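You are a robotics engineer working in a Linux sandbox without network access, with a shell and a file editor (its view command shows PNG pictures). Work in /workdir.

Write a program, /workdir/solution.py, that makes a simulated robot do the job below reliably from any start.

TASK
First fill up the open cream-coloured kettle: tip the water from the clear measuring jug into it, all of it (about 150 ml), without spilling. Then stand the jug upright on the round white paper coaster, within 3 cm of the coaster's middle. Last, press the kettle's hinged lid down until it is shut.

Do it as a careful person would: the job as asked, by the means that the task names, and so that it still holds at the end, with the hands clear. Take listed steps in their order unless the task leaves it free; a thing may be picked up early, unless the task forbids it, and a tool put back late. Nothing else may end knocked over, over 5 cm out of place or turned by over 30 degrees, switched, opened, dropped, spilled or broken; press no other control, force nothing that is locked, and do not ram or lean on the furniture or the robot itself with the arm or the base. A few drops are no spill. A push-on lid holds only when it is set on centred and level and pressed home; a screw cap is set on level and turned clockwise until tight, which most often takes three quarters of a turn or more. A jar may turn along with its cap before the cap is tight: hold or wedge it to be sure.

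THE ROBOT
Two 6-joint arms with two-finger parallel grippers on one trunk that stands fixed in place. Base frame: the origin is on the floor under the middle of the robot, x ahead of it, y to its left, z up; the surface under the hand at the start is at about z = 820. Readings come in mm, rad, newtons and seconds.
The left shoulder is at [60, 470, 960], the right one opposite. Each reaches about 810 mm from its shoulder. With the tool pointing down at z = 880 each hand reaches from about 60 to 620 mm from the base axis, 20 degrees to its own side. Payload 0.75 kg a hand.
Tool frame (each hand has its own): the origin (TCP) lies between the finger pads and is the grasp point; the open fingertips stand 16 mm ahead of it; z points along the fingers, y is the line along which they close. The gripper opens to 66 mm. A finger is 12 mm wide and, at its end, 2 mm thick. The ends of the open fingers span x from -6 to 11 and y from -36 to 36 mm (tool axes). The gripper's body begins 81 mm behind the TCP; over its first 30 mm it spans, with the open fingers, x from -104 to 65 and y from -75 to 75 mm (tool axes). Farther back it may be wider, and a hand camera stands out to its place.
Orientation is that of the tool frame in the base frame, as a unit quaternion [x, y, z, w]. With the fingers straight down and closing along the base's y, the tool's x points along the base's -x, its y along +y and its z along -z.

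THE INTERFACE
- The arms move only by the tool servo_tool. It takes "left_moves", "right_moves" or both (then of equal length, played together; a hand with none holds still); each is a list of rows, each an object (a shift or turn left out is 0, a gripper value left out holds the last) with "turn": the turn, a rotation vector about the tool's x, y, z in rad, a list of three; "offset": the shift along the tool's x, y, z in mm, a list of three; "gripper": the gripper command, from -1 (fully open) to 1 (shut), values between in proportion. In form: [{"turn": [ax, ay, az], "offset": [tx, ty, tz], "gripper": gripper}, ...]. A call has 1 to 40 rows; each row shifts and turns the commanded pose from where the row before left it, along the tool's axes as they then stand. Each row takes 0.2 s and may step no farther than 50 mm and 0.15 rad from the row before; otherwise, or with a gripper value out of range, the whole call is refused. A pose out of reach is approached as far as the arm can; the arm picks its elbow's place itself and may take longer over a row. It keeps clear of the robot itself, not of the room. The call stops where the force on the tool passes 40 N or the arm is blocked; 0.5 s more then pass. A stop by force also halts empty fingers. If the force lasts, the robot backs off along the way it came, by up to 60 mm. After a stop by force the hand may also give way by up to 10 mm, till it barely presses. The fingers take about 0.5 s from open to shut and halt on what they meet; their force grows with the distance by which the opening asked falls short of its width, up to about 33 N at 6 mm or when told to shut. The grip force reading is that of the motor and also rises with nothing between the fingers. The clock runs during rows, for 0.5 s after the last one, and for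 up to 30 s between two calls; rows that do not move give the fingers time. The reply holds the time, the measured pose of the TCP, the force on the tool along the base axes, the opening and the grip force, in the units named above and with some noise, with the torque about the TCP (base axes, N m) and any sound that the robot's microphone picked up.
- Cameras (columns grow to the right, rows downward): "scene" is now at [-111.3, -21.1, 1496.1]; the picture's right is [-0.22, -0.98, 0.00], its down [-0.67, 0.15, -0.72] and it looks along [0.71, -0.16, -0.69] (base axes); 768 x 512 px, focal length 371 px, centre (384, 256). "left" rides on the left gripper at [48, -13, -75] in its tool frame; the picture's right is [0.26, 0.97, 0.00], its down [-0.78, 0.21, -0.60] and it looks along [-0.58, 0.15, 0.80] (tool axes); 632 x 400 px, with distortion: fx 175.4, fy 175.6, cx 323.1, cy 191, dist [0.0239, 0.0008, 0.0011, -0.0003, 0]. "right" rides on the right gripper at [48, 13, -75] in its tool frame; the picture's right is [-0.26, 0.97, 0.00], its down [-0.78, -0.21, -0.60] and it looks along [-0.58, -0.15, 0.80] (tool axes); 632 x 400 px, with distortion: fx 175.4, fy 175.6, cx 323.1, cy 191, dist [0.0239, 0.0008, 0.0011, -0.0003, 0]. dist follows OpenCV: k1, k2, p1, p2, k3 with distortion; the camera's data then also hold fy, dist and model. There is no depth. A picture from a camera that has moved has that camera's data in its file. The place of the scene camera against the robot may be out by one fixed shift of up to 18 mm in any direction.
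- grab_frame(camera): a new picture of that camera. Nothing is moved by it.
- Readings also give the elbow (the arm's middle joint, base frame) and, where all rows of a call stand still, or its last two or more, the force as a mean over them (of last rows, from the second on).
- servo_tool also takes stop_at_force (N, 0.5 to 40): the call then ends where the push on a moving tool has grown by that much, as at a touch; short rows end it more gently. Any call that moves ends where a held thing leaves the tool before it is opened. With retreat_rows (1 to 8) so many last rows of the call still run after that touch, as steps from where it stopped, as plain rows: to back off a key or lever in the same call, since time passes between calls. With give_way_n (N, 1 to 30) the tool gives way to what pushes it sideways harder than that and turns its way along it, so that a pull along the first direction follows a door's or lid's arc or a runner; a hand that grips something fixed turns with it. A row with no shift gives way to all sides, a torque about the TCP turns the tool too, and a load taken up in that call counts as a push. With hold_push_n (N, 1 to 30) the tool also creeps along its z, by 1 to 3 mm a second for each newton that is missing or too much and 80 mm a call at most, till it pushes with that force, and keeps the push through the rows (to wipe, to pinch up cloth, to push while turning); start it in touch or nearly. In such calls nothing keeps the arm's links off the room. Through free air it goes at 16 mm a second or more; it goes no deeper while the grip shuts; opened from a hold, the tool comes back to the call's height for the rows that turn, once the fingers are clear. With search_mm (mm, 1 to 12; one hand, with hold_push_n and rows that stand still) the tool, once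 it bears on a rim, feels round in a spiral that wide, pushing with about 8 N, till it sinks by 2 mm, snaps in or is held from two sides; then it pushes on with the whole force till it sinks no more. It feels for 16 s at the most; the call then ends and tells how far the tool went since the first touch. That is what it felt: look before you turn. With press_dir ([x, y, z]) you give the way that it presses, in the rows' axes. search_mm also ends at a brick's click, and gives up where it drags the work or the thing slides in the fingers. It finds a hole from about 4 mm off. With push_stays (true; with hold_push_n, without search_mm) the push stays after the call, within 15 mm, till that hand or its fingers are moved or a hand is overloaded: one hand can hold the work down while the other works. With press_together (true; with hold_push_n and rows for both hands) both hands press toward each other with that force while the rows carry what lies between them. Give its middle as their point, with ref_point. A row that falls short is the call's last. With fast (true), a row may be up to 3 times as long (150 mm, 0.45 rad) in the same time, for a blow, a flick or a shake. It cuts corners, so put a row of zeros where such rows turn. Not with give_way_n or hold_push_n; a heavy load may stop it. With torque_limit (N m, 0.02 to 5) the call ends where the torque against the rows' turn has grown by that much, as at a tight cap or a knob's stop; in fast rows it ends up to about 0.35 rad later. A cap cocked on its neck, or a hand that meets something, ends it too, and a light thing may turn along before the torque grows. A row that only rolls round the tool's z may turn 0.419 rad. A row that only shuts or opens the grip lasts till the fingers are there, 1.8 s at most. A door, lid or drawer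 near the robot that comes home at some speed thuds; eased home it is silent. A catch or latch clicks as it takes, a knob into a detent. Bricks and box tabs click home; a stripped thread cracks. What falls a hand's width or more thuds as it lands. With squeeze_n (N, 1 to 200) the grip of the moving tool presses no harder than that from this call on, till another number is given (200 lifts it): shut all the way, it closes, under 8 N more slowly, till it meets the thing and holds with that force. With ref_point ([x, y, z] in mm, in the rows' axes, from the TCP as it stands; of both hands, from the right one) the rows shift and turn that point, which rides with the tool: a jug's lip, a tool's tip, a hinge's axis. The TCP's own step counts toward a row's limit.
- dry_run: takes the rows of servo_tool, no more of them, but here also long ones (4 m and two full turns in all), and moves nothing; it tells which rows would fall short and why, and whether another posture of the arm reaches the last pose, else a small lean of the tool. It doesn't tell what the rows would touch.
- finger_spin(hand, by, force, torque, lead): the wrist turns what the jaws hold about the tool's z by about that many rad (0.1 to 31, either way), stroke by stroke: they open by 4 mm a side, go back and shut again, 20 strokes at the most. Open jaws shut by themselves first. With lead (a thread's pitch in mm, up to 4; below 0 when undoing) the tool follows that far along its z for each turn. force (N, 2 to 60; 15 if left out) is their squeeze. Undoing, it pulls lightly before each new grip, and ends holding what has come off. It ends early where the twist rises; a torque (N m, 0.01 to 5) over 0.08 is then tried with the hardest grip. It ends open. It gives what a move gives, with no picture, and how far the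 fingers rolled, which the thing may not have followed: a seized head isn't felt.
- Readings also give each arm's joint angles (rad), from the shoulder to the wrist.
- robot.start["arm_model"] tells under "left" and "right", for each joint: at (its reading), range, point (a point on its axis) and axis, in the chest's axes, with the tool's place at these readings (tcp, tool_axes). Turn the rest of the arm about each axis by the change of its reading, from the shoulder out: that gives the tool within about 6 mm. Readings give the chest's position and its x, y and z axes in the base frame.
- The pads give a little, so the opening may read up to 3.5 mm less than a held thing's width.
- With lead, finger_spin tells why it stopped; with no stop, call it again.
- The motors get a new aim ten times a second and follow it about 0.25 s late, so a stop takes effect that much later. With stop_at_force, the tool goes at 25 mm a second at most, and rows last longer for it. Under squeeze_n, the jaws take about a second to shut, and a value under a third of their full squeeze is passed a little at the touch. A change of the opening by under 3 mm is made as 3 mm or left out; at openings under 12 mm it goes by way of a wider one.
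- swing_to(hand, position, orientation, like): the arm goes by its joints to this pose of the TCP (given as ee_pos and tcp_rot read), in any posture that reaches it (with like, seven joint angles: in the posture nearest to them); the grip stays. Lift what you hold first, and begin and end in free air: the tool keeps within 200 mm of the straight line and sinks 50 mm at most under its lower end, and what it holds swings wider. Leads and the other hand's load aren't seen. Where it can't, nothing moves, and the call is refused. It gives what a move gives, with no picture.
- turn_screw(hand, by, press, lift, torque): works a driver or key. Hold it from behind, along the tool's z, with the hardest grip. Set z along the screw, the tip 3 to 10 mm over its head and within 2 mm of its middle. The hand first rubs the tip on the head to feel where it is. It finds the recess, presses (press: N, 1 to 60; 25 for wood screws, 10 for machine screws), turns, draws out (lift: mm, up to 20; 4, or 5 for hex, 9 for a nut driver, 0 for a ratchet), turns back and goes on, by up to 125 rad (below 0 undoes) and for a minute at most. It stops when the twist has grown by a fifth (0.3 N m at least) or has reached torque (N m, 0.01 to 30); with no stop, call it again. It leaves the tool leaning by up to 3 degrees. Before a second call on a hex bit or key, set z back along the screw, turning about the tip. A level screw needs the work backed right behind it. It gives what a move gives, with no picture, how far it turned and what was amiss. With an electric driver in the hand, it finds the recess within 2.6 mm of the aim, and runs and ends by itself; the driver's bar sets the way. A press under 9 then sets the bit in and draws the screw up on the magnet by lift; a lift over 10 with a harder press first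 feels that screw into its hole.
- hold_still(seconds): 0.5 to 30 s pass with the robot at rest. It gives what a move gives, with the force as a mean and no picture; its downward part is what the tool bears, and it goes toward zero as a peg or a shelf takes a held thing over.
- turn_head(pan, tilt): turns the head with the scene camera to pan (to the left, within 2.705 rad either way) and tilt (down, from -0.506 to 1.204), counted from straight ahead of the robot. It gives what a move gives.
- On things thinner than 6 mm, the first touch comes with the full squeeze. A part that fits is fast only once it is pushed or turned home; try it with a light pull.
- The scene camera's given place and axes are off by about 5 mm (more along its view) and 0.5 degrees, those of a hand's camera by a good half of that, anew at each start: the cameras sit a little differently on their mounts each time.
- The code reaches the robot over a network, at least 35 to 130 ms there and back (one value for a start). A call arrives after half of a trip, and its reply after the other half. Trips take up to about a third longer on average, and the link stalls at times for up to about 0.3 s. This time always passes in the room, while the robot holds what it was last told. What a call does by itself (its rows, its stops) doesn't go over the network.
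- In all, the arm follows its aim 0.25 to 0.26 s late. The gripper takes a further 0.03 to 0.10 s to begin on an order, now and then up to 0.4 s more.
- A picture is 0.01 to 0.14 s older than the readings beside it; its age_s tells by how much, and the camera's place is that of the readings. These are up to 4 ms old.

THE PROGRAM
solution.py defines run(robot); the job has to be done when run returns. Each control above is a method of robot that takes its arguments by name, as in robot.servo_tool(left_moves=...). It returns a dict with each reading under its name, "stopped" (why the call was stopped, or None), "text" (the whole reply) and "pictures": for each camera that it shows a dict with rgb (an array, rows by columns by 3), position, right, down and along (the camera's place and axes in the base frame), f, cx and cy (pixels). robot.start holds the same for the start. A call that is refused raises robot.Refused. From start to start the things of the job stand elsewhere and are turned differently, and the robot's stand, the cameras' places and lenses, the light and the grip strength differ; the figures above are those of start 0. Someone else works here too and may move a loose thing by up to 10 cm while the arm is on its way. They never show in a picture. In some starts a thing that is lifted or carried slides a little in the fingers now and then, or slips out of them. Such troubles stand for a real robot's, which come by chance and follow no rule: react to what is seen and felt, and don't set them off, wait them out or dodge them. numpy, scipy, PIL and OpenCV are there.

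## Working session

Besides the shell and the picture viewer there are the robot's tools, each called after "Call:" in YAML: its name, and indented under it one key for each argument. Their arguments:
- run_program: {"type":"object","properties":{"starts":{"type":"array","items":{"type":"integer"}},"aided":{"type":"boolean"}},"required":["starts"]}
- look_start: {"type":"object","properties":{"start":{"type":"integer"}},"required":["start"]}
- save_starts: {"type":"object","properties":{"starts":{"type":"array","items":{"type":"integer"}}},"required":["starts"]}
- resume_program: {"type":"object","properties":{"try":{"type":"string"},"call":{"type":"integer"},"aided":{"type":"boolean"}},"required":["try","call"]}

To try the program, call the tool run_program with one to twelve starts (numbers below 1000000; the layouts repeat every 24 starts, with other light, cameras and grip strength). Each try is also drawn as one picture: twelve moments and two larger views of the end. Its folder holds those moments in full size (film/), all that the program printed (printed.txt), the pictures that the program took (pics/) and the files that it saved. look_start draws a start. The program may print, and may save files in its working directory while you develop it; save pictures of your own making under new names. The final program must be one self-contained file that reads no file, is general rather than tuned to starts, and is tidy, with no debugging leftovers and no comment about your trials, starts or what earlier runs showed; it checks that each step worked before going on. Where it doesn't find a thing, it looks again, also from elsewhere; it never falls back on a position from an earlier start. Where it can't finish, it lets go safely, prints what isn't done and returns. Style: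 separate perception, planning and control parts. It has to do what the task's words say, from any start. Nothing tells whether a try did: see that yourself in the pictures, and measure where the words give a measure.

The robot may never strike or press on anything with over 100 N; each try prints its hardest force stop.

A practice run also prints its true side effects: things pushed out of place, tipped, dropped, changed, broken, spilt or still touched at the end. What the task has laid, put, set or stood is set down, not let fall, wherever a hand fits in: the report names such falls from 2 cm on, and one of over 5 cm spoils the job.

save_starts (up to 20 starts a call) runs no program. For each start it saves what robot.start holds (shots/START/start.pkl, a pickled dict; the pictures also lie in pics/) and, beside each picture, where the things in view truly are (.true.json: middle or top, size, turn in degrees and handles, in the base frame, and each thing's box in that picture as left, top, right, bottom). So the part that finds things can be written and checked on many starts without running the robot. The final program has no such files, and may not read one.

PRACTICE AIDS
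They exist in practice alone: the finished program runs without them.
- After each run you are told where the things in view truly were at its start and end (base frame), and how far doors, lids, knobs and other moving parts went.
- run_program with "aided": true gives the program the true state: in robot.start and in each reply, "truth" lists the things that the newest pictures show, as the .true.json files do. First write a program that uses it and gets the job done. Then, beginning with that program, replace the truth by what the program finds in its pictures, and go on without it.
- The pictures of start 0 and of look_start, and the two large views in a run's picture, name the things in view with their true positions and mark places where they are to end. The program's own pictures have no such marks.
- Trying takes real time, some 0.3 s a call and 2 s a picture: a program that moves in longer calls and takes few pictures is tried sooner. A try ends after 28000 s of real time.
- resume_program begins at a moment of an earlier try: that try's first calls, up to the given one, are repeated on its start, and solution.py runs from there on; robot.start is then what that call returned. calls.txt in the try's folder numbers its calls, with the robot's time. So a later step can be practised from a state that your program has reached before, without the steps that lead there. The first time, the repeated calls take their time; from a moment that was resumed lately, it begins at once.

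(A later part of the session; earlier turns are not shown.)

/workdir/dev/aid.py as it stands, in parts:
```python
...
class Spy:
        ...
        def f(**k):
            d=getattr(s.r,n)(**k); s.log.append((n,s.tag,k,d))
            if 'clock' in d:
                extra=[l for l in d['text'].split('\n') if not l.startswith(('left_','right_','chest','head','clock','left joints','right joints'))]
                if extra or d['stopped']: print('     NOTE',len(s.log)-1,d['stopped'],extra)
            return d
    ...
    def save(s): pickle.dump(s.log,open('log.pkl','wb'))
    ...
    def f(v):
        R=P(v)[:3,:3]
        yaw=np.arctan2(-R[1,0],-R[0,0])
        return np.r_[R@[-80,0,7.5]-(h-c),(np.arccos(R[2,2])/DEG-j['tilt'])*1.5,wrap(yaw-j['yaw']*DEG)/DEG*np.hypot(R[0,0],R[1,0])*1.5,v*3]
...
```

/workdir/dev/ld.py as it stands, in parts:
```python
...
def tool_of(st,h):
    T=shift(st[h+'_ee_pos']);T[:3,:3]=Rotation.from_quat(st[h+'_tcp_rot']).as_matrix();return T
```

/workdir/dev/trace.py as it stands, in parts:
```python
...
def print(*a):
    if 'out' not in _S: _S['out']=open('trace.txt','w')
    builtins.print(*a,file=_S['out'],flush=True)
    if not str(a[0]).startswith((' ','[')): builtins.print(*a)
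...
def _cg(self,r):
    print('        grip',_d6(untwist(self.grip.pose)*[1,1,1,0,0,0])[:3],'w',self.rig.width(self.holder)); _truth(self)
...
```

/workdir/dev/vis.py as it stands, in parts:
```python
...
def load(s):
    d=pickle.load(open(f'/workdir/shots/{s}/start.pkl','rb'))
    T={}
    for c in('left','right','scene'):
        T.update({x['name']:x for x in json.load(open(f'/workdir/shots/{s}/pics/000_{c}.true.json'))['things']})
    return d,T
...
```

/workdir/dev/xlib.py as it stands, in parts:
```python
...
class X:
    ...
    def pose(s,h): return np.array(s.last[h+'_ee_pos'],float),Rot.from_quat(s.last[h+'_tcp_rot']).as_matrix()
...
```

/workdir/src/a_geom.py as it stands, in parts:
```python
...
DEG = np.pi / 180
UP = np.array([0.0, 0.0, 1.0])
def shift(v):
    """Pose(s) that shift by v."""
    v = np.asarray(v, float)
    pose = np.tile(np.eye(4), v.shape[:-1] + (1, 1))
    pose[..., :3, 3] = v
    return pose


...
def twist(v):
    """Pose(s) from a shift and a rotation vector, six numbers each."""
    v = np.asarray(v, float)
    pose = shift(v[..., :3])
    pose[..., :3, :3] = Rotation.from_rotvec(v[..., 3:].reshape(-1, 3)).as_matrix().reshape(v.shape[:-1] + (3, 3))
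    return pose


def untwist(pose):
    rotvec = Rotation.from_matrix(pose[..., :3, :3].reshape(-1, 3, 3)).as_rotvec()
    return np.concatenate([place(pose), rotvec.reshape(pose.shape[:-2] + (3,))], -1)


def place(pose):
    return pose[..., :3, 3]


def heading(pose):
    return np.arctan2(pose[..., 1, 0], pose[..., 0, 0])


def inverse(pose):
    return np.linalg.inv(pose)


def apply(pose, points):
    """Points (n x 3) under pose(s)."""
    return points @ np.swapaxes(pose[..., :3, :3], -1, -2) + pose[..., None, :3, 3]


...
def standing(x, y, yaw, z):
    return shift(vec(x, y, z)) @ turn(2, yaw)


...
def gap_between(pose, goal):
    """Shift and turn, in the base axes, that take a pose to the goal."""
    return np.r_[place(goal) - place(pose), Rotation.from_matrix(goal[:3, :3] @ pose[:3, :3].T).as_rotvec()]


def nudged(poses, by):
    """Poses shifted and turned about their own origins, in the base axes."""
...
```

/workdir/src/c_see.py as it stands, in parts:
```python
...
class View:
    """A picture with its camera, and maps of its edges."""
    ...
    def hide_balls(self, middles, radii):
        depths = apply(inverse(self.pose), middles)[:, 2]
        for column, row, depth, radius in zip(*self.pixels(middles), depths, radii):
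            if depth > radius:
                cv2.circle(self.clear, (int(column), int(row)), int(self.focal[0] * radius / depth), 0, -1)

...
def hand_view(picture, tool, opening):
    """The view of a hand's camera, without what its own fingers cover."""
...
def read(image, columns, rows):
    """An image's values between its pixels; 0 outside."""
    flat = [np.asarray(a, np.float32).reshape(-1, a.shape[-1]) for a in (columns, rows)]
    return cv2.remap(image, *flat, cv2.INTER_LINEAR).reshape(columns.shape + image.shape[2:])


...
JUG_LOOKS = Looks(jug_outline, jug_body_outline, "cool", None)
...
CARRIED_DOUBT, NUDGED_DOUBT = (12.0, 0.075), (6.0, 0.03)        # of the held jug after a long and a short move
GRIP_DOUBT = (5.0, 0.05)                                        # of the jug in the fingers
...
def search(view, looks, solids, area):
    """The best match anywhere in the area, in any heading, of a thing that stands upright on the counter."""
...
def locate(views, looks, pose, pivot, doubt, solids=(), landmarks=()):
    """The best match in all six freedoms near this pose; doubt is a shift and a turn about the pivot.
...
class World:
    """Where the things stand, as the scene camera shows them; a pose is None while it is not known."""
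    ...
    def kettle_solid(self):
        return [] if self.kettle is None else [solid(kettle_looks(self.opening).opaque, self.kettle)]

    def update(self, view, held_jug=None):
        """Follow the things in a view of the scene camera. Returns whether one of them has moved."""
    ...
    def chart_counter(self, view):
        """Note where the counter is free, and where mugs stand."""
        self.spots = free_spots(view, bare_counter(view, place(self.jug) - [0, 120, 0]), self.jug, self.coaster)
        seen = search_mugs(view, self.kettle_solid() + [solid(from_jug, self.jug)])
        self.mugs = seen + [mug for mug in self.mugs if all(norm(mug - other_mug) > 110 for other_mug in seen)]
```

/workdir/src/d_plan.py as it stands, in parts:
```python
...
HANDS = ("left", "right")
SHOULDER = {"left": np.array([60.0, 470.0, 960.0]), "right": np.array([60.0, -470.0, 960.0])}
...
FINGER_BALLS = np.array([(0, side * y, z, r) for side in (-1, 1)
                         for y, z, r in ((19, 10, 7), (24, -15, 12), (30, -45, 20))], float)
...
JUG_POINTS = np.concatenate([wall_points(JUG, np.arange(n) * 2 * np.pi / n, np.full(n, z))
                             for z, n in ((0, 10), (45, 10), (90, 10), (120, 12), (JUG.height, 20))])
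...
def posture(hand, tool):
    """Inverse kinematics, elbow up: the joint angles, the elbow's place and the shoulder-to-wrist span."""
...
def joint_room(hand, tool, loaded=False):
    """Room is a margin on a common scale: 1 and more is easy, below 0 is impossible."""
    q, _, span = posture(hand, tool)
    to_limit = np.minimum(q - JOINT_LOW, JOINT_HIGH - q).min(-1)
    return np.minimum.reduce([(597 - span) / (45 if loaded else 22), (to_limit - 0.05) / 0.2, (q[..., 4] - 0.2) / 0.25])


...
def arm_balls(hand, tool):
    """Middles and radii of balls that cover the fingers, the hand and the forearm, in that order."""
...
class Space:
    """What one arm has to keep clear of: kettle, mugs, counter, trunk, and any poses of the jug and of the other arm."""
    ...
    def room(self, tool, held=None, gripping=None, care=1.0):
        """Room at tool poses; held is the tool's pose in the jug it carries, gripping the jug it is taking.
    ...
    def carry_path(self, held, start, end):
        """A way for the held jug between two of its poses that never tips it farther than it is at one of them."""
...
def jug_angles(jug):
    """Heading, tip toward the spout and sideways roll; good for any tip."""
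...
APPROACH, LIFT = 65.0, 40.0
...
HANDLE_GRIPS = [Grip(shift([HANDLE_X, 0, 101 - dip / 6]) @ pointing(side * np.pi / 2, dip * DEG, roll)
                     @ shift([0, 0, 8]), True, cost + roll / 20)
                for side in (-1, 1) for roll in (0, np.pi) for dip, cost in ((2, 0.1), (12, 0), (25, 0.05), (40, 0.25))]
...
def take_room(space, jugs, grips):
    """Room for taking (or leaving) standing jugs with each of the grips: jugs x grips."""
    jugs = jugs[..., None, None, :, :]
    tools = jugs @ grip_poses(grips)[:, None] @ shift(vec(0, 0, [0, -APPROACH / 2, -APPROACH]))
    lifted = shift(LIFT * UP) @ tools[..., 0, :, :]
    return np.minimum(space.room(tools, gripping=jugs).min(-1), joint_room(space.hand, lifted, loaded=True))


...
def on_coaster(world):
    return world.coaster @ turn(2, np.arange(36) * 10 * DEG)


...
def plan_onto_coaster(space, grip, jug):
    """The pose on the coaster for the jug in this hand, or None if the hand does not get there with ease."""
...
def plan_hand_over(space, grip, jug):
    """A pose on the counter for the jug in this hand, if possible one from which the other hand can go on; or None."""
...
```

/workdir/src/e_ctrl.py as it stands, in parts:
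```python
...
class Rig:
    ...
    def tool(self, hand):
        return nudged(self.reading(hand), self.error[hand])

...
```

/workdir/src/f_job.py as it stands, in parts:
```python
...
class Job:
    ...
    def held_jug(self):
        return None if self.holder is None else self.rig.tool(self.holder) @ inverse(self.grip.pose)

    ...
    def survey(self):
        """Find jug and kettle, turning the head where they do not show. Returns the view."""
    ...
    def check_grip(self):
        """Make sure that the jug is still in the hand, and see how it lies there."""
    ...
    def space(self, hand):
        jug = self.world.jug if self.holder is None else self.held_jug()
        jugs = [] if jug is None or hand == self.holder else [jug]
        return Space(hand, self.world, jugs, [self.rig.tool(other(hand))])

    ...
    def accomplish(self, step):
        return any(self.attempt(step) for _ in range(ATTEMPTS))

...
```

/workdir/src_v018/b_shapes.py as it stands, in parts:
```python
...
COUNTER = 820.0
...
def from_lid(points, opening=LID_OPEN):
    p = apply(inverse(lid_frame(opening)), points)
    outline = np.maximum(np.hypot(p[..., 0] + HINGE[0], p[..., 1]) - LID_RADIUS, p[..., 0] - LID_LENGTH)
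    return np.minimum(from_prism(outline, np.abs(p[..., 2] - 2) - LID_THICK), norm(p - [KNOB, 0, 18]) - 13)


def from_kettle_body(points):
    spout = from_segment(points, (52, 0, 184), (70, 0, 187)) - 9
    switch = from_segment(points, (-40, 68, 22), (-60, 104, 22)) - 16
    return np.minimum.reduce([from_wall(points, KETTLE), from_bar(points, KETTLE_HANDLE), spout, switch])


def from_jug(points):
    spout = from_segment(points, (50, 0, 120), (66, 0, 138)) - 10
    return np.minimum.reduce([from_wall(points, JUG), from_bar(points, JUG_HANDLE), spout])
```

```bash
cd /workdir/dev && cat > r321.py <<'E'
from ld import *
from PIL import Image
def pic(n,c,run='021_start321'):
    d=json.load(open(f'../runs/{run}/pics/{n:03d}_{c}.json')); d['rgb']=np.array(Image.open(f'../runs/{run}/pics/{n:03d}_{c}.png').convert('RGB')); return d
L=pickle.load(open('../runs/022_start321/log.pkl','rb'))
st=L[0][3]
mount=inverse(tool_of(st,'left'))@View(st['pictures']['left']).pose
w=World(); v=View(pic(1,'scene')); w.update(v); w.chart_counter(v)
print('K',place(w.kettle),heading(w.kettle)/DEG,'spots',len(w.spots),w.spots[:3],'mugs',w.mugs)
p=pic(60,'left'); T=View(p).pose@inverse(mount)
print('tool',place(T),posture('left',T))
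g=HANDLE_GRIPS[0]
hv=hand_view(p,T,7)
seen=locate([hv],JUG_LOOKS,T@inverse(g.pose),place(T),GRIP_DOUBT,w.kettle_solid()); g=g._replace(pose=inverse(seen.pose)@T)
print(seen.quality, jug_angles(seen.pose))
sv=View(pic(61,'scene')); m,r=arm_balls('left',T); sv.hide_balls(m,r+10)
w.update(sv,seen.pose)
s2=locate([sv],JUG_LOOKS,seen.pose,place(seen.pose@shift(72*UP)),CARRIED_DOUBT,w.kettle_solid())
print(s2.quality,gap_between(seen.pose,s2.pose),'coaster',w.coaster if w.coaster is None else place(w.coaster))
pickle.dump((w.__dict__,g.pose,s2.pose),open('/tmp/s321.pkl','wb'))
for J in (seen.pose,s2.pose):
    T=J@g.pose
    sp=Space('left',w,[],[tool_of(st,'right')])
    print('room',sp.room(T,g.pose),'joint',joint_room('left',T),'free',sp.room(T),posture('left',T)[2], np.array(jug_angles(J))/DEG)
    print(plan_onto_coaster(sp,g,J) is None, plan_hand_over(sp,g,J) is None)
    pts=apply(J,JUG_POINTS); loc=apply(inverse(w.kettle),pts); print('body',from_kettle_body(loc).min(),'lid',from_lid(loc).min())
E
OMP_NUM_THREADS=1 python3 r321.py
```

```text
K [ 323.651784   -107.33263639  820.        ] 131.07352047793296 spots 30 [[406.71173525 161.05371578 820.        ]
 [406.71173525 121.05371578 820.        ]
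 [406.71173525 201.05371578 820.        ]] mugs [array([514.38736942, 472.58726654, 820.        ]), array([829.98879632, 643.0533322 , 820.        ]), array([665.15793987, 131.75410165, 820.        ]), array([893.49547856, 137.29471523, 820.        ]), array([804.13605992,  -7.14957525, 820.        ])]
tool [ 178.78492848  -61.8766095  1169.92784466] (array([-1.1558273 ,  0.0902434 ,  1.84590002, -2.23185586,  0.73398053,
        1.48688026]), array([  94.8100903 ,  390.9852382 , 1253.35740153]), np.float64(411.1141285607337))
0.5720745705823522 (np.float64(-0.14661204653358526), np.float64(0.8114898926941785), np.float64(-0.0958025342526541))
0.531204398616217 [ -3.25972534  -9.33136602 -13.96470899   0.06285072  -0.04159696
  -0.04873092] coaster None
room 1.508628303693549 joint 2.1359221299387476 free 2.1359221299387476 411.1141285607337 [-8.40025149 46.49494597 -5.48908088]
True False
body 36.18982268125808 lid 56.72780643280486
room 1.1294142763714048 joint 2.0283520450014443 free 2.0283520450014443 427.1199414257787 [-11.3745341   44.96296083  -2.82534843]
True False
body 27.84711408017113 lid 49.848015777631446
```

```bash
cd /workdir/dev && cat > replay.py <<'E'
"""Replay an untraced try from its pictures."""
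from ld import *
from PIL import Image
import os,re
run_=sys.argv[1]; ref=sys.argv[2]
def pic(f):
    d=json.load(open(f)); d['rgb']=np.array(Image.open(f[:-4]+'png').convert('RGB')); return d
files=[f for f in sorted(glob.glob(f'../runs/{run_}/pics/*.json')) if not os.path.basename(f).startswith('000')]
calls=[l.split()[3] for l in open(f'../runs/{run_}/calls.txt') if l.strip()]
st=pickle.load(open(f'../runs/{ref}/log.pkl','rb'))[0][3]
mount={h:inverse(tool_of(st,h))@View(st['pictures'][h]).pose for h in HANDS}
class Fake:
    class Refused(Exception): pass
    def __init__(s): s.start=st; s.st={k:v for k,v in st.items() if k not in('pictures','truth')}; s.n=0; s.p=0
    def step(s,name):
        if calls[s.n]!=name: print('DIVERGED at',s.n+1,name,calls[s.n]); raise SystemExit
        s.n+=1
    def grab_frame(s,camera):
        s.step('grab_frame'); f=files[s.p]; s.p+=1; assert camera in f,(camera,f); return {'pictures':{camera:pic(f)}}
    def hold_still(s,**k): s.step('hold_still'); return dict(s.st)
    def servo_tool(s,**k):
        s.step('servo_tool'); h='left' if 'left_moves' in k else 'right'
        T=tool_of(s.st,h); A=A0=job.rig.aim[h]
        for r in k[h+'_moves']:
            A=A@twist(np.r_[r['offset'],r['turn']])
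            if 'gripper' in r: s.st[h+'_grip_width']=max(7,33*(1-r['gripper']))
        T=nudged(A,-gap_between(T,A0))
        i=0
        while calls[s.n+i]=='grab_frame':
            if h in files[s.p+i]: T=View(pic(files[s.p+i])).pose@inverse(mount[h]); break
            i+=1
        s.st[h+'_ee_pos']=place(T).tolist(); s.st[h+'_tcp_rot']=Rotation.from_matrix(T[:3,:3]).as_quat().tolist(); s.st['text']=''; s.st['stopped']=None
        return dict(s.st)
fk=Fake(); job=Job(fk)
print(job.accomplish(job.fill_kettle), fk.n)
job.check_grip(); job.survey()
J=job.held_jug(); g=job.grip; sp=job.space('left'); T=J@g.pose; w=job.world
print('err',job.rig.error['left'],'grip',untwist(inverse(HANDLE_GRIPS[0].pose)@g.pose))
print('room',sp.room(T,g.pose),'joint',joint_room('left',T),'free',sp.room(T),np.array(jug_angles(J))/DEG, 'coaster',w.coaster, 'mugs',w.mugs,'K',place(w.kettle))
print(plan_onto_coaster(sp,g,J) is None, plan_hand_over(sp,g,J) is None)
pickle.dump((w.__dict__ | {'failed_moves':[]},g.pose,J,job.rig.tool('right')),open('/tmp/s321.pkl','wb'))
E
OMP_NUM_THREADS=1 python3 replay.py 021_start321 022_start321
```

```text
True 47
err [-1.99597374e+01 -1.80060168e+01 -2.31452808e+01  4.97101160e-02
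 -8.05812487e-03  7.26683491e-02] grip [ 9.05347729e+00  2.40029587e+00  2.36433982e+00 -6.98550505e-03
 -1.43059761e-01 -1.26464160e-03]
room 1.154841289267181 joint 1.154841289267181 free 1.154841289267181 [-9.91883844 38.69749165 -3.74764908] coaster [[  1.           0.           0.         564.25606403]
 [  0.           1.           0.         236.08872402]
 [  0.           0.           1.         820.        ]
 [  0.           0.           0.           1.        ]] mugs [array([514.38736942, 472.58726654, 820.        ]), array([829.98879632, 643.0533322 , 820.        ]), array([665.15793987, 131.75410165, 820.        ]), array([893.49547856, 137.29471523, 820.        ]), array([804.13605992,  -7.14957525, 820.        ])] K [ 321.71755063 -100.68090555  820.        ]
True True
```

```bash
cd /workdir/dev && cat > d321.py <<'E'
from ld import *
d,gp,J,R=pickle.load(open('/tmp/s321.pkl','rb'))
w=World(); w.__dict__.update(d); g=HANDLE_GRIPS[1]._replace(pose=gp)
sp=Space('left',w,[],[R])
_c=carry_room
def carry_room(space,grip,a,b):
    lift=shift(LIFT*UP)
    path,room=space.carry_path(grip.pose,lift@a,lift@b)
    q=posture('left',path)[0]
    print(np.round(place(b)),round(heading(b)/DEG),round(room,2),'rooms',np.round(space.room(path,grip.pose),1)[:8],'stride',np.round(np.abs(np.diff(q,axis=0)).max(1),1)[:8]); 
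    global Q; Q=q
    return room
plan_onto_coaster(sp,g,J)
print(np.round(Q,2))
print(np.round(posture('left',J@gp)[0],2))
E
OMP_NUM_THREADS=1 python3 d321.py
```

```text
Traceback (most recent call last):
  File "/workdir/dev/d321.py", line 14, in <module>
    print(np.round(Q,2))
                   ^
NameError: name 'Q' is not defined
```

```bash
cd /workdir/dev && cat > d321.py <<'E'
from ld import *
d,gp,J,R=pickle.load(open('/tmp/s321.pkl','rb'))
w=World(); w.__dict__.update(d); g=HANDLE_GRIPS[1]._replace(pose=gp)
sp=Space('left',w,[],[R])
for G in (HANDLE_GRIPS[0],HANDLE_GRIPS[1],g):
    print(np.round(G.pose,2))
    print(np.round(take_room(sp,on_coaster(w),[G])[:,0],2))
    T=standing(400,160,np.pi/2,820)@G.pose
    b,r=arm_balls('left',T); n=len(FINGER_BALLS)
    print('counter',np.round(b[:,2]-COUNTER-8-r)); print('jug',np.round(from_jug(apply(inverse(standing(400,160,np.pi/2,820)),b[n:]))-r[n:]+18))
E
OMP_NUM_THREADS=1 python3 d321.py
```

```text
[[-0.0000e+00  1.0000e+00  0.0000e+00 -9.3000e+01]
 [ 3.0000e-02  0.0000e+00 -1.0000e+00 -8.0000e+00]
 [-1.0000e+00  0.0000e+00 -3.0000e-02  1.0039e+02]
 [ 0.0000e+00  0.0000e+00  0.0000e+00  1.0000e+00]]
[ -1.38   0.21   1.15   0.87   0.26  -0.35  -0.39   0.38   1.15   1.15
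   0.7   -0.06  -0.23  -0.54  -1.96  -3.76  -5.38  -6.81  -8.03  -9.02
  -9.77 -10.28 -10.54 -10.54 -10.3   -9.8   -9.05  -8.07  -6.87  -5.45
  -3.83  -2.04  -0.99  -1.19  -1.48  -1.48]
counter [ 85.  81.  74.  85.  81.  74.  96.  96.  96.  96.  96.  62.  62.  62.
  62.  62. 146. 124.  28.  28.  59.  60.  57.  92. 126. 160. 194. 240.
 286.]
jug [ 96.  82.  69.  49.  34.  96.  83.  72.  52.  37.  73.  79.  60.  72.
  77. 106. 132. 129. 135. 151. 176. 216. 263.]
[[ -0.     1.     0.   -93.  ]
 [  0.21   0.    -0.98  -7.83]
 [ -0.98   0.    -0.21  97.34]
 [  0.     0.     0.     1.  ]]
[  0.28   1.15   1.16   1.16   0.85  -0.11  -0.19   0.95   1.16   1.16
   0.69  -0.12  -0.44  -0.44  -1.9   -3.66  -5.25  -6.66  -7.85  -8.82
  -9.55 -10.04 -10.29 -10.28 -10.03  -9.53  -8.78  -7.81  -6.61  -5.2
  -3.6   -1.83  -0.42  -0.07  -0.05  -0.05]
counter [ 80.  80.  79.  80.  80.  79. 108. 108. 108. 108. 108.  75.  75.  75.
  75.  75. 160. 140.  41.  41.  78.  86.  89. 121. 153. 185. 217. 260.
 302.]
jug [ 92.  77.  65.  44.  29.  97.  84.  72.  52.  38.  71.  75.  64.  79.
  73. 101. 127. 128. 140. 161. 189. 232. 280.]
[[-0.000e+00  1.000e+00  1.000e-02 -9.060e+01]
 [-1.100e-01  1.000e-02 -9.900e-01 -1.004e+01]
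 [-9.900e-01 -0.000e+00  1.100e-01  9.126e+01]
 [ 0.000e+00  0.000e+00  0.000e+00  1.000e+00]]
[ -1.76  -0.12  -0.12  -0.12  -0.12  -0.49  -0.51  -0.12  -0.12  -0.12
  -0.12  -0.17  -0.57  -1.05  -2.09  -3.86  -5.46  -6.86  -8.06  -9.03
  -9.77 -10.27 -10.52 -10.53 -10.28  -9.78  -9.04  -8.07  -6.88  -5.48
  -3.88  -2.56  -2.01  -1.93  -2.16  -3.36]
counter [ 77.  70.  58.  77.  70.  58.  73.  73.  73.  73.  73.  39.  39.  39.
  39.  39. 121.  99.   7.   7.  31.  27.  20.  56.  92. 129. 165. 214.
 262.]
jug [ 94.  81.  69.  49.  35.  91.  77.  69.  49.  34.  70.  82.  54.  62.
  76. 105. 132. 129. 128. 138. 157. 194. 238.]
```

```bash
cd /workdir/dev && python3 - <<'E'
s=open('replay.py').read()
s=s.replace("fk=Fake(); job=Job(fk)","""_cg=Job.check_grip
def cg(self):
    a=self.grip.pose; _cg(self); f=lambda P:np.round(untwist(inverse(HANDLE_GRIPS[0].pose)@P)*[1,1,1,57.3,57.3,57.3],1); print(fk.n,f(a),f(self.grip.pose))
Job.check_grip=cg
fk=Fake(); job=Job(fk)""")
open('replay.py','w').write(s)
E
OMP_NUM_THREADS=1 python3 replay.py 021_start321 022_start321 | head -14; grep -h "grip \|TRUE jug" ../runs/022_start321/trace.txt
```

```text
12 [ 2.1 -0.7  1.  -1.9  0.1 -0.1] [ 1.8  3.1  2.4 -2.4 -0.  -0.9]
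14 [ 1.8  3.1  2.4 -2.4 -0.  -0.9] [ 5.   3.   3.2 -2.3 -3.9  1.2]
17 [ 5.   3.   3.2 -2.3 -3.9  1.2] [ 3.8  3.2  1.8 -0.6 -5.8 -0. ]
23 [ 3.8  3.2  1.8 -0.6 -5.8 -0. ] [ 6.8  2.8  2.4 -0.6 -6.9  0.1]
27 [ 6.8  2.8  2.4 -0.6 -6.9  0.1] [ 8.8  2.   2.3 -0.4 -8.   0.5]
31 [ 8.8  2.   2.3 -0.4 -8.   0.5] [ 7.5  1.4  1.6  0.1 -8.5  1.1]
35 [ 7.5  1.4  1.6  0.1 -8.5  1.1] [ 8.2  1.5  2.1 -0.  -8.2  0.9]
39 [ 8.2  1.5  2.1 -0.  -8.2  0.9] [ 9.1  2.4  2.4 -0.4 -8.2 -0.1]
True 47
48 [ 9.1  2.4  2.4 -0.4 -8.2 -0.1] [ 9.1  2.4  2.4 -0.4 -8.2 -0.1]
err [-1.99597374e+01 -1.80060168e+01 -2.31452808e+01  4.97101160e-02
 -8.05812487e-03  7.26683491e-02] grip [ 9.05347729e+00  2.40029587e+00  2.36433982e+00 -6.98550505e-03
 -1.43059761e-01 -1.26464160e-03]
room 1.154841289267181 joint 1.154841289267181 free 1.154841289267181 [-9.91883844 38.69749165 -3.74764908] coaster [[  1.           0.           0.         564.25606403]
        grip [-91.6, -8.4, 100.3] w 5.7
        TRUE jug-belief [-2.5, 18.5, 3.5, 2.5, -0.3, 0.8] z 0.7 tilt 1.0
        grip [-92.3, -7.7, 97.7] w 5.5
        TRUE jug-belief [-2.3, 19.7, 2.7, 3.2, -0.4, 1.1] z 37.4 tilt 1.0
        grip [-93.3, -10.2, 97.6] w 4.4
        grip [-92.0, -16.4, 97.0] w 3.4
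        grip [-93.7, -17.7, 96.1] w 3.1
        grip [-93.2, -16.6, 96.3] w 3.1
        grip [-90.5, -21.6, 95.1] w 3.1
        grip [-90.9, -23.2, 94.5] w 3.1
        grip [-89.6, -24.8, 93.4] w 3.1
        grip [-90.1, -23.1, 90.9] w 3.1
        TRUE jug-belief [0.7, 15.2, -14.2, 0.9, 2.1, 0.4] z 46.4 tilt 5.0
        TRUE jug-belief [1.2, 19.6, -4.1, -0.4, 2.1, 0.0] z 46.4 tilt 5.0
        TRUE jug-belief [2.5, 19.5, -1.8, -0.0, 1.1, -0.7] z 30.2 tilt 2.0
```

```bash
cd /workdir/dev && python3 - <<'E'
from PIL import Image
import numpy as np
ims=[Image.open(f'../runs/021_start321/pics/{n:03d}_left.png').convert('RGB') for n in (14,17,29,60)]
W=Image.new('RGB',(1264,800))
for i,im in enumerate(ims): W.paste(Image.fromarray((255*(np.array(im)/255.)**0.7).astype('uint8')),((i%2)*632,(i//2)*400))
W.save('/tmp/g.png')
E
```

```text
(no output)
```

View /tmp/g.png

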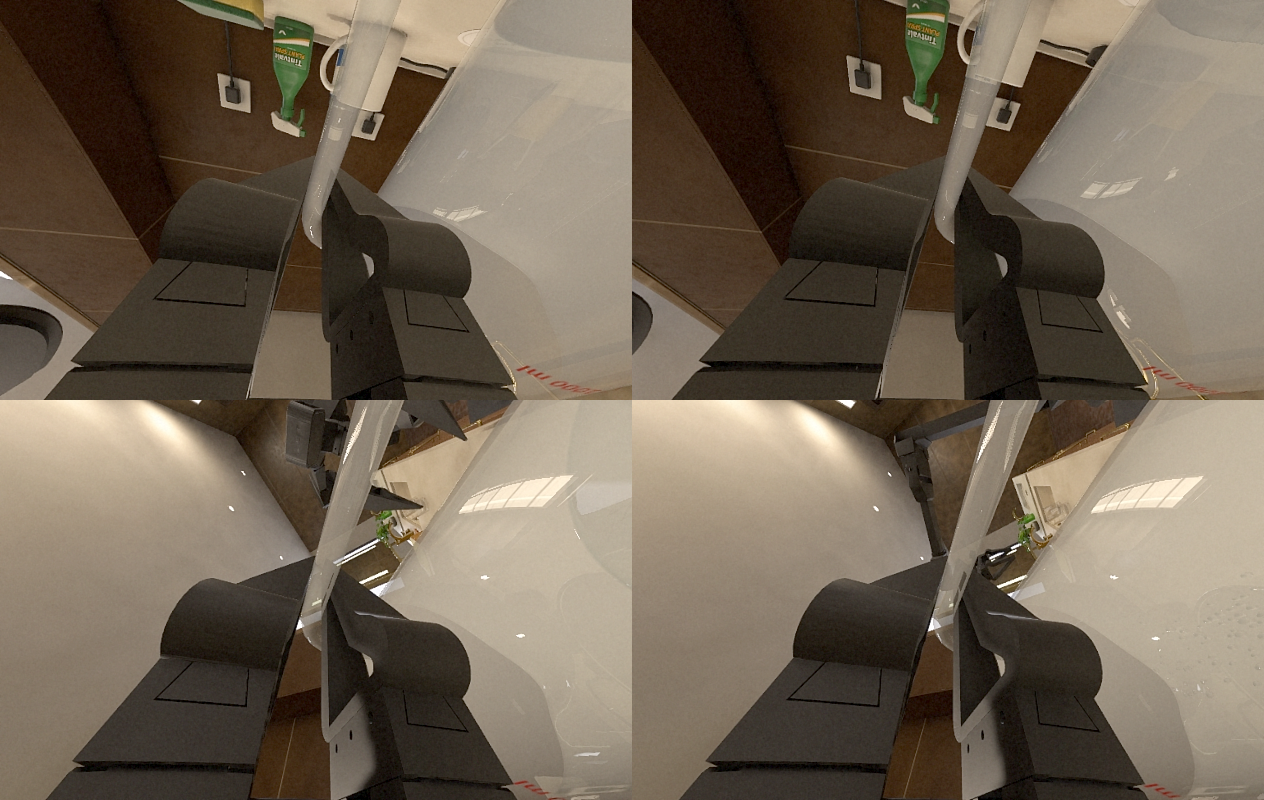

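```bash
cd /workdir && ls runs | sed 's/_start/ /' | awk '{a[$1]=a[$1]" "$2} END{for(k in a) print k,a[k]}' | sort | tail -12; for d in runs/01[5789]* runs/020* runs/022*; do [ -f $d/trace.txt ] && python3 - $d <<'E'
import sys,re
out=[];cur=None
for l in open(sys.argv[1]+'/trace.txt'):
    m=re.search(r'\] take (\w+) g\[(\d*)\]',l)
    if m: cur=[m.group(1)[0]+m.group(2)]; out.append(cur)
    m=re.search(r'grip \[(.*)\] w (.*)',l)
    if m and cur is not None: cur.append((eval(m.group(1)),float(m.group(2))))
print(sys.argv[1][5:],' | '.join(f"{c[0]} n{len(c)-1} y {c[1][0][1]:.0f}->{c[-1][0][1]:.0f} z {c[1][0][2]:.0f}->{c[-1][0][2]:.0f} w {c[1][1]}->{c[-1][1]}" for c in out if len(c)>5))
E
done
```

```text
011  0 1 12 14 3 5 8 9
012  10 11 13 2 3 4 6 7
013  15 16 17 18 19 20 21 22 23 6
014  22
015  101 102 103 104 105 106 12 14 18 19 21 22
016  200 201 202 203 204 205 206 207 208 209 210 211
017  178541 247180 392186 402261 46080 564406 585246 732841 738247 82035 834167 980228
018  2400 2401 2402 2403 2404 2407 2409 2415 2416 2417 2420 2423
019  2400 2407 2410 2412 2413 2421
020  2400 2402 2408 2410 2411 2416 2418 2420
021  312 313 314 315 316 317 318 319 320 321 322 323
022  321 323
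015_start101 l0 n9 y -11->-11 z 99->98 w 5.2->5.2
015_start102 l2 n9 y -9->-9 z 94->99 w 5.9->4.5
015_start103 r1 n9 y -6->-16 z 92->91 w 5.5->5.2
015_start104 l9 n9 y 10->16 z 94->92 w 5.7->5.3
015_start105 l1 n9 y -4->-4 z 97->100 w 6.2->5.1
015_start106 r1 n9 y -10->-8 z 97->95 w 5.7->4.6
015_start12 r9 n9 y 8->6 z 100->100 w 6.2->6.2
015_start14 l8 n9 y 10->13 z 101->100 w 6.1->5.8
015_start18 l1 n9 y -10->-14 z 95->98 w 5.6->5.2
015_start19 r1 n9 y -7->-14 z 96->101 w 5.2->4.9
015_start21 r1 n9 y -7->-13 z 101->104 w 8.1->6.2
015_start22 r1 n9 y -8->-10 z 98->99 w 5.9->5.9
017_start178541 l1 n9 y -2->-21 z 96->94 w 5.3->2.6
017_start247180 r1 n9 y -10->-21 z 96->91 w 5.1->2.4
017_start392186 l1 n9 y -7->-16 z 96->93 w 5.4->3.7
017_start402261 r1 n9 y -6->-10 z 101->103 w 8.3->7.8
017_start46080 r1 n9 y -8->-9 z 92->98 w 5.9->4.8
017_start564406 r1 n9 y -10->-17 z 96->98 w 5.4->3.9
017_start585246 l2 n9 y -9->-20 z 95->92 w 5.9->4.6
017_start732841 r1 n9 y -8->-17 z 97->96 w 8.1->4.5
017_start738247 r1 n9 y -4->-11 z 94->94 w 5.4->3.5
017_start82035 l1 n9 y -11->-12 z 96->94 w 5.1->2.9
017_start834167 r1 n9 y -6->-5 z 101->96 w 5.7->5.5
017_start980228 l1 n9 y -1->3 z 100->104 w 5.6->5.3
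018_start2400 l0 n12 y -10->-18 z 99->91 w 5.8->5.6
018_start2401 r1 n10 y -5->-16 z 98->101 w 8.0->6.3
018_start2402 l0 n10 y -11->-22 z 103->97 w 5.5->0.7
018_start2403 l1 n14 y -6->-16 z 94->92 w 5.2->4.6
018_start2404 r1 n12 y -2->-8 z 96->94 w 5.5->4.8
018_start2407 r1 n10 y -7->-17 z 92->85 w 5.5->2.2
018_start2409 l1 n10 y -8->-8 z 101->104 w 5.4->5.4
018_start2415 l1 n12 y -5->-3 z 97->94 w 6.3->3.3
018_start2416 r1 n10 y -7->-25 z 94->89 w 5.9->0.7
018_start2417 l1 n10 y 0->0 z 99->98 w 5.8->6.2
018_start2420 l0 n10 y -12->-16 z 96->90 w 5.4->4.8
018_start2423 r1 n10 y -10->-13 z 100->99 w 6.2->6.0
019_start2400 
019_start2407 
019_start2410 
019_start2412 
019_start2413 
019_start2421 
020_start2400 r9 n10 y 9->9 z 93->95 w 5.4->5.3
020_start2402 l0 n10 y -10->-18 z 100->90 w 5.5->4.2
020_start2408 l9 n10 y 8->22 z 101->93 w 5.3->3.4
020_start2410 r1 n17 y -11->-10 z 97->94 w 6.4->6.1
020_start2411 r9 n10 y 18->20 z 92->88 w 5.1->4.8
020_start2416 r1 n10 y -5->-13 z 97->100 w 6.6->6.3
020_start2418 r9 n10 y 10->18 z 98->98 w 5.7->5.2
020_start2420 l1 n16 y -4->-3 z 98->91 w 6.1->2.0
022_start321 l0 n10 y -8->-23 z 100->91 w 5.7->3.1
022_start323 l0 n10 y -14->-26 z 98->91 w 5.2->5.0
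```

```bash
cd /workdir/dev && grep -H "NOTE" ../runs/01[5789]*/trace.txt ../runs/020*/trace.txt | grep -v "click" | cut -c9-260 | head -50; cat > st.py <<'E'
from ld import *
rows=[]
for f in sorted(glob.glob('../runs/01[578]*/log.pkl')+glob.glob('../runs/02*/log.pkl')):
    L=pickle.load(open(f,'rb'))
    for i,(n,t,k,d) in enumerate(L):
        for h in HANDS:
            if h+'_moves' in k:
                q=np.array(d[[x for x in d if h in x and 'joint' in x][0]]); T=tool_of(d,h); w=place(T)-200*T[:3,2]-SHOULDER[h]
                rows.append((np.hypot(*w[:2]),q[1],q[0]*(1 if h=='right' else -1),q[3],f[8:-8],t,h,i))
rows.sort()
seen=set()
for r in rows:
    if (r[4],r[5]) not in seen and len(seen)<40: seen.add((r[4],r[5])); print(np.round(r[:4],2),r[4:])
E
OMP_NUM_THREADS=1 python3 st.py
```

```text
015_start14/trace.txt:     NOTE 48 None ["left hand out of reach, approached as far as the arm can: row 18 (row 18: the arm can't take that pose from this posture; short by 5.0 mm and 0.035 rad)"]
018_start2400/trace.txt:     NOTE 137 stopped in row 5 (left hand): the force on the tool passed its limit at 40 N (the readings are from after the stop); the commanded pose is now the measured one ['stops so far: 1, the hardest at 40 N', 'stopped in r
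018_start2400/trace.txt:     NOTE 138 stopped in row 5 (left hand): the force on the tool passed its limit at 40 N (the readings are from after the stop); the commanded pose is now the measured one ['stops so far: 2, the hardest at 40 N', 'stopped in r
018_start2400/trace.txt:     NOTE 140 None ['stops so far: 2, the hardest at 40 N']
018_start2400/trace.txt:     NOTE 142 stopped in row 5 (left hand): the force on the tool passed its limit at 40 N (the readings are from after the stop); the commanded pose is now the measured one ['stops so far: 3, the hardest at 40 N', 'stopped in r
018_start2400/trace.txt:     NOTE 145 stopped in row 7 (left hand): the force on the tool passed its limit at 40 N (the readings are from after the stop); the commanded pose is now the measured one ['stops so far: 4, the hardest at 40 N', 'stopped in r
018_start2400/trace.txt:     NOTE 148 stopped in row 6 (left hand): the force on the tool passed its limit at 40 N (the readings are from after the stop); the commanded pose is now the measured one ['stops so far: 5, the hardest at 40 N', 'stopped in r
018_start2400/trace.txt:     NOTE 151 stopped in row 4 (left hand): the force on the tool passed its limit at 40 N (the readings are from after the stop); the commanded pose is now the measured one ['stops so far: 6, the hardest at 40 N', 'stopped in r
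018_start2400/trace.txt:     NOTE 154 None ['stops so far: 6, the hardest at 40 N']
018_start2400/trace.txt:     NOTE 157 None ['stops so far: 6, the hardest at 40 N']
018_start2400/trace.txt:     NOTE 159 None ['stops so far: 6, the hardest at 40 N']
018_start2400/trace.txt:     NOTE 160 None ['stops so far: 6, the hardest at 40 N']
018_start2400/trace.txt:     NOTE 161 None ['stops so far: 6, the hardest at 40 N']
018_start2400/trace.txt:     NOTE 162 None ['stops so far: 6, the hardest at 40 N']
018_start2400/trace.txt:     NOTE 163 None ['stops so far: 6, the hardest at 40 N']
018_start2400/trace.txt:     NOTE 164 None ['stops so far: 6, the hardest at 40 N']
018_start2400/trace.txt:     NOTE 165 None ['stops so far: 6, the hardest at 40 N']
018_start2400/trace.txt:     NOTE 167 None ['stops so far: 6, the hardest at 40 N']
018_start2400/trace.txt:     NOTE 170 None ['stops so far: 6, the hardest at 40 N']
018_start2400/trace.txt:     NOTE 172 None ['stops so far: 6, the hardest at 40 N']
018_start2400/trace.txt:     NOTE 174 None ['stops so far: 6, the hardest at 40 N']
018_start2400/trace.txt:     NOTE 176 None ['stops so far: 6, the hardest at 40 N']
018_start2400/trace.txt:     NOTE 178 None ['stops so far: 6, the hardest at 40 N']
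018_start2400/trace.txt:     NOTE 182 None ['stops so far: 6, the hardest at 40 N']
018_start2400/trace.txt:     NOTE 183 None ['stops so far: 6, the hardest at 40 N']
018_start2400/trace.txt:     NOTE 185 None ['stops so far: 6, the hardest at 40 N']
018_start2400/trace.txt:     NOTE 186 None ['stops so far: 6, the hardest at 40 N']
018_start2400/trace.txt:     NOTE 187 None ['stops so far: 6, the hardest at 40 N']
018_start2400/trace.txt:     NOTE 188 None ['stops so far: 6, the hardest at 40 N']
018_start2400/trace.txt:     NOTE 189 None ['stops so far: 6, the hardest at 40 N']
018_start2400/trace.txt:     NOTE 190 None ['stops so far: 6, the hardest at 40 N']
018_start2400/trace.txt:     NOTE 191 None ['stops so far: 6, the hardest at 40 N']
018_start2400/trace.txt:     NOTE 192 None ['stops so far: 6, the hardest at 40 N']
018_start2402/trace.txt:     NOTE 4 stopped in row 2 (left hand): the force on the tool passed its limit at 40 N (the readings are from after the stop); the commanded pose is now the measured one ['stops so far: 1, the hardest at 40 N', 'stopped in row
018_start2402/trace.txt:     NOTE 5 None ['stops so far: 1, the hardest at 40 N']
018_start2402/trace.txt:     NOTE 7 None ['stops so far: 1, the hardest at 40 N']
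018_start2402/trace.txt:     NOTE 10 None ['stops so far: 1, the hardest at 40 N']
018_start2402/trace.txt:     NOTE 12 None ['stops so far: 1, the hardest at 40 N']
018_start2402/trace.txt:     NOTE 14 None ['stops so far: 1, the hardest at 40 N']
018_start2402/trace.txt:     NOTE 16 None ['stops so far: 1, the hardest at 40 N']
018_start2402/trace.txt:     NOTE 18 None ['stops so far: 1, the hardest at 40 N']
018_start2402/trace.txt:     NOTE 21 None ['stops so far: 1, the hardest at 40 N']
018_start2402/trace.txt:     NOTE 24 None ['stops so far: 1, the hardest at 40 N']
018_start2402/trace.txt:     NOTE 27 None ['stops so far: 1, the hardest at 40 N']
018_start2402/trace.txt:     NOTE 31 None ['stops so far: 1, the hardest at 40 N']
018_start2402/trace.txt:     NOTE 35 None ['stops so far: 1, the hardest at 40 N']
018_start2402/trace.txt:     NOTE 39 None ['stops so far: 1, the hardest at 40 N']
018_start2402/trace.txt:     NOTE 43 None ['stops so far: 1, the hardest at 40 N']
018_start2402/trace.txt:     NOTE 47 None ['stops so far: 1, the hardest at 40 N']
018_start2402/trace.txt:     NOTE 48 None ['stops so far: 1, the hardest at 40 N']
[ 5.43 -1.17 -1.01  2.14] ('022_start323', 'shut_lid', 'right', 132)
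[ 6.15 -1.12 -1.2   2.04] ('022_start323', 'withdraw', 'right', 65)
[ 6.31 -1.13 -1.18  2.04] ('022_start323', 'post_observer', 'right', 51)
[ 6.46 -1.12 -1.2   2.04] ('022_start323', 'reach_for_jug', 'right', 67)
[ 7.25 -1.13 -1.18  2.04] ('022_start323', 'press_lid', 'right', 107)
[76.82 -1.01  0.71  2.57] ('015_start102', 'post_observer', 'right', 19)
[93.79 -0.93  0.42  2.59] ('015_start101', 'post_observer', 'right', 19)
[97.68 -0.92  0.42  2.53] ('018_start2417', 'post_observer', 'right', 26)
[102.63  -0.89   0.36   2.58] ('017_start178541', 'post_observer', 'right', 23)
[ 1.0703e+02 -5.5000e-01 -3.0000e-02  1.3500e+00] ('020_start2408', 'press_lid', 'right', 110)
[117.35  -0.78   1.18   2.07] ('020_start2411', 'carry', 'right', 73)
[120.5   -0.8    1.81   2.55] ('022_start321', 'post_observer', 'right', 19)
[122.34  -0.82   0.86   2.42] ('020_start2411', 'post_observer', 'right', 79)
[125.5   -0.78   1.76   2.54] ('018_start2409', 'post_observer', 'right', 20)
[ 1.467e+02 -4.600e-01  5.000e-02  1.310e+00] ('015_start104', 'press_lid', 'right', 110)
[152.29  -0.66   1.54   2.49] ('015_start18', 'post_observer', 'right', 45)
[154.73  -0.69   1.14   2.26] ('018_start2423', 'carry', 'right', 19)
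[154.76  -0.65   1.74   2.5 ] ('015_start105', 'post_observer', 'right', 22)
[155.84  -0.69   0.47   2.23] ('018_start2401', 'carry', 'right', 16)
[157.25  -0.68   0.48   2.23] ('017_start732841', 'carry', 'right', 16)
[160.15  -0.62   0.19   2.49] ('020_start2420', 'post_observer', 'right', 47)
[160.5   -0.53   0.63   1.6 ] ('017_start564406', 'withdraw', 'right', 64)
[163.26  -0.65   1.16   2.31] ('017_start834167', 'carry', 'right', 22)
[165.65  -0.5    0.51   1.52] ('020_start2416', 'withdraw', 'right', 66)
[ 1.7135e+02 -5.8000e-01  1.4000e-01  2.4500e+00] ('017_start980228', 'post_observer', 'right', 25)
[172.25  -0.33   0.79   1.12] ('015_start22', 'withdraw', 'right', 64)
[182.24  -0.54   1.63   2.42] ('017_start585246', 'post_observer', 'right', 19)
[183.91  -0.54   1.46   2.4 ] ('017_start82035', 'post_observer', 'right', 19)
[185.11  -0.58   0.68   2.14] ('018_start2402', 'post_observer', 'right', 24)
[186.72  -0.57   0.68   2.14] ('020_start2402', 'post_observer', 'right', 24)
[189.75  -0.52   1.47   2.39] ('018_start2403', 'post_observer', 'right', 32)
[190.43  -0.35   0.75   1.26] ('015_start19', 'withdraw', 'right', 118)
[197.05  -0.54   0.49   2.12] ('018_start2420', 'post_observer', 'right', 43)
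[212.95  -0.33   0.82   1.35] ('017_start247180', 'withdraw', 'right', 66)
[213.88  -0.26   0.83   1.16] ('017_start834167', 'withdraw', 'right', 66)
[ 2.1487e+02 -4.0000e-02 -4.0000e-02  2.5900e+00] ('018_start2415', 'post_observer', 'right', 19)
[215.13  -0.33   0.78   1.36] ('018_start2404', 'withdraw', 'right', 69)
[215.19  -0.46   0.92   2.21] ('018_start2423', 'post_observer', 'right', 49)
[217.49  -0.42   0.62   2.31] ('015_start19', 'carry', 'right', 73)
[ 2.214e+02  1.300e-01 -1.800e-01  2.590e+00] ('020_start2400', 'withdraw', 'left', 29)
```

```bash
cd /workdir/dev && cat > wd.py <<'E'
from ld import *
# true depth of the handle in the fingers against the opening, from aided runs
for f in sorted(glob.glob('../runs/01[578]*/log.pkl')+glob.glob('../runs/02*/log.pkl')):
    L=pickle.load(open(f,'rb')); out=[]; last=None
    for i,(n,t,k,d) in enumerate(L):
        for h in HANDS:
            if h+'_moves' in k and t=='steer_in' and k[h+'_moves'][0].get('gripper')==1:
                out.append((i,d[h+'_grip_width']))
    print(f[8:-8],' '.join(('|' if j and o[0]-out[j-1][0]>3 else '')+str(o[1]) for j,o in enumerate(out)),end=';  ')
L=pickle.load(open(f,'rb')); print([k for k in L[2][3] if 'joint' in k], L[0][3].keys())
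E
OMP_NUM_THREADS=1 python3 wd.py; cat modes.py inject.py
```

```text
015_start101 5.2;  015_start102 5.9 |9.2 9.5 9.2;  015_start103 5.5 |5.8;  015_start104 4.6 5.3 |5.7;  015_start105 4.2 6.2;  015_start106 5.7 |5.1;  015_start12 4.3 5.1 |6.2 |8.6;  015_start14 2.9 |6.1;  015_start18 2.5 |5.6;  015_start19 5.8 |6.7 |5.2 |8.1;  015_start21 8.1 |5.0 5.6;  015_start22 5.9;  017_start178541 4.8 5.3;  017_start247180 5.1 |6.1;  017_start392186 5.4;  017_start402261 8.3 |4.8 5.5;  017_start46080 5.9 |7.8;  017_start564406 4.5 5.4 |4.5 5.1;  017_start585246 5.9 |8.9 8.6;  017_start732841 8.1 |5.6;  017_start738247 5.4 |5.1;  017_start82035 5.1;  017_start834167 4.9 5.7 |4.2 5.5;  017_start980228 4.3 4.6 5.6;  018_start2400 5.3 |5.4 |5.6 |5.4 |5.8 |6.3;  018_start2401 8.0 |4.9 5.5;  018_start2402 5.5;  018_start2403 5.2;  018_start2404 4.8 5.5 |8.5;  018_start2407 5.5 |5.5;  018_start2409 5.4;  018_start2415 6.3 |5.9;  018_start2416 5.9 |5.0 5.6;  018_start2417 4.0 4.3 5.8;  018_start2420 4.8 5.4 |0.0 |5.4;  018_start2423 6.2 |5.7;  020_start2400 5.4 |5.4 |7.0;  020_start2402 5.5;  020_start2408 4.5 5.0 5.9 |5.0 5.3;  020_start2410 6.4 |5.4;  020_start2411 6.8 |5.6 |5.1 |7.8;  020_start2416 6.6 |5.9;  020_start2418 2.7 |5.0 6.3 |5.7 |5.0 6.1;  020_start2420 4.8 6.1 |4.8 7.8;  022_start321 5.7;  022_start323 5.2 |7.0;  ['left_joint angles', 'right_joint angles', "left joints allow a turn about the tool's z of"] dict_keys(['stopped', 'text', 'clock', 'left_ee_pos', 'left_tcp_rot', 'left_contact_force', 'left_torque', 'left_grip_width', 'left_finger_force', 'left_joint angles', 'left_elbow', 'right_ee_pos', 'right_tcp_rot', 'right_contact_force', 'right_torque', 'right_grip_width', 'right_finger_force', 'right_joint angles', 'right_elbow', 'chest position', 'chest axes', 'head pan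, tilt', 'truth', 'pictures', 'arm_model'])
import collections
MODES=collections.defaultdict(lambda:('none',),{0:('jug',60,70,15),2:('jug',90,-20,-20),20:('pourstop',3),10:('pourstop',4),18:('nopour',),16:('jug',-40,-80,10)})


# ---- development fault injection (not part of the final program)
_KETTLES={(475,-147):0,(489,-226):1,(377,-82):2,(377,-73):3,(407,-145):4,(390,-161):5,(373,-79):6,(516,-170):7,(447,-123):8,(342,-118):9,(493,-148):10,(306,-190):11,(543,-237):12,(473,-65):13,(355,-161):14,(374,-128):15,(416,-77):16,(394,-77):17,(358,-115):18,(456,-77):19,(386,-123):20,(419,-171):21,(403,-117):22,(390,-128):23}
def _mode():
    if 'mode' not in _S:
        c=[t for t in _S['spy'].start['truth'] if t['name']=='kettle'][0]['centre']
        _S['mode']=MODES[min(_KETTLES.items(),key=lambda kv:np.hypot(kv[0][0]-c[0],kv[0][1]-c[1]))[1]]; print('INJECT',_S['mode'])
    return _S['mode']
def _once(*names):
    if _mode()[0] in names and not _S.get('fired'):
        _S['fired']=1; print('  injected now'); return _mode()
def _fake(P,m): return shift([m[1],m[2],0])@P@turn(2,m[3]*DEG)
def _pre(name,modes,what):
    f=globals()[name]
    def g(first,*a):
        w=_S['job'].world; m=_once(*modes)
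        if m: setattr(w,what(m),_fake(getattr(w,what(m)),m)); 
        if m and isinstance(first,Space): first.kettle=w.kettle
        return f(first,*a)
    globals()[name]=g
_pre('plan_pour',('jug','kettle0'),lambda m:m[0].rstrip('0'))
_pre('choose_pour',('kettle1',),lambda m:'kettle')
_pre('plan_lid',('kettle2',),lambda m:'kettle')
_pre('plan_onto_coaster',('coaster',),lambda m:'coaster')
_pre('plan_to_coaster',('coaster2','jug2'),lambda m:m[0].rstrip('2'))
_uc=World.update_coaster
def _uc2(self,view,jug):
    if _mode()[0]=='nocoaster' and view.dist is None and self.coaster is None: return
    _uc(self,view,jug)
World.update_coaster=_uc2
def _loosen(job,width,rows):
    h=job.holder; g=lambda w:{'gripper':float(np.clip(1-w/33,-1,1))}
    job.rig.state=job.rig.robot.servo_tool(**{h+'_moves':[g(width)]*rows+[g(0)]*4})
def _bc(self,path):
    full=not _S.get('poured')
    m=_once('slide_full' if full else 'slide_empty')
    if m: _loosen(self,self.rig.width(self.holder)+m[1],m[2])
_wrap(Job,'carry',_bc)
_wrap(Job,'pour',None,lambda *a:_S.update(poured=1))
def _at(self,r,hand,grip):
    if _once('drop'):
        rig=self.rig; rig.set_fingers(hand,30); rig.follow(hand,rig.tool(hand)@shift([0,0,-45]),60,0.3); rig.set_fingers(hand,0)
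        raise Trouble('stopped: something')
_wrap(Job,'take',None,_at)
_wp=Job.watch_pour
def _wp2(self,*a):
    _S['wp']=_S.get('wp',0)+1
    if _mode()[0]=='pourstop' and _S['wp']==_mode()[1]+2 and _once('pourstop'):
        self.rig.aim[self.holder]=self.rig.reading(self.holder); self.rig.set_fingers(self.holder,0)
        raise Trouble('stopped: pretend')
    _wp(self,*a)
Job.watch_pour=_wp2
_cp=choose_pour
def choose_pour(*a): return None if _once('nopour') else _cp(*a)
```

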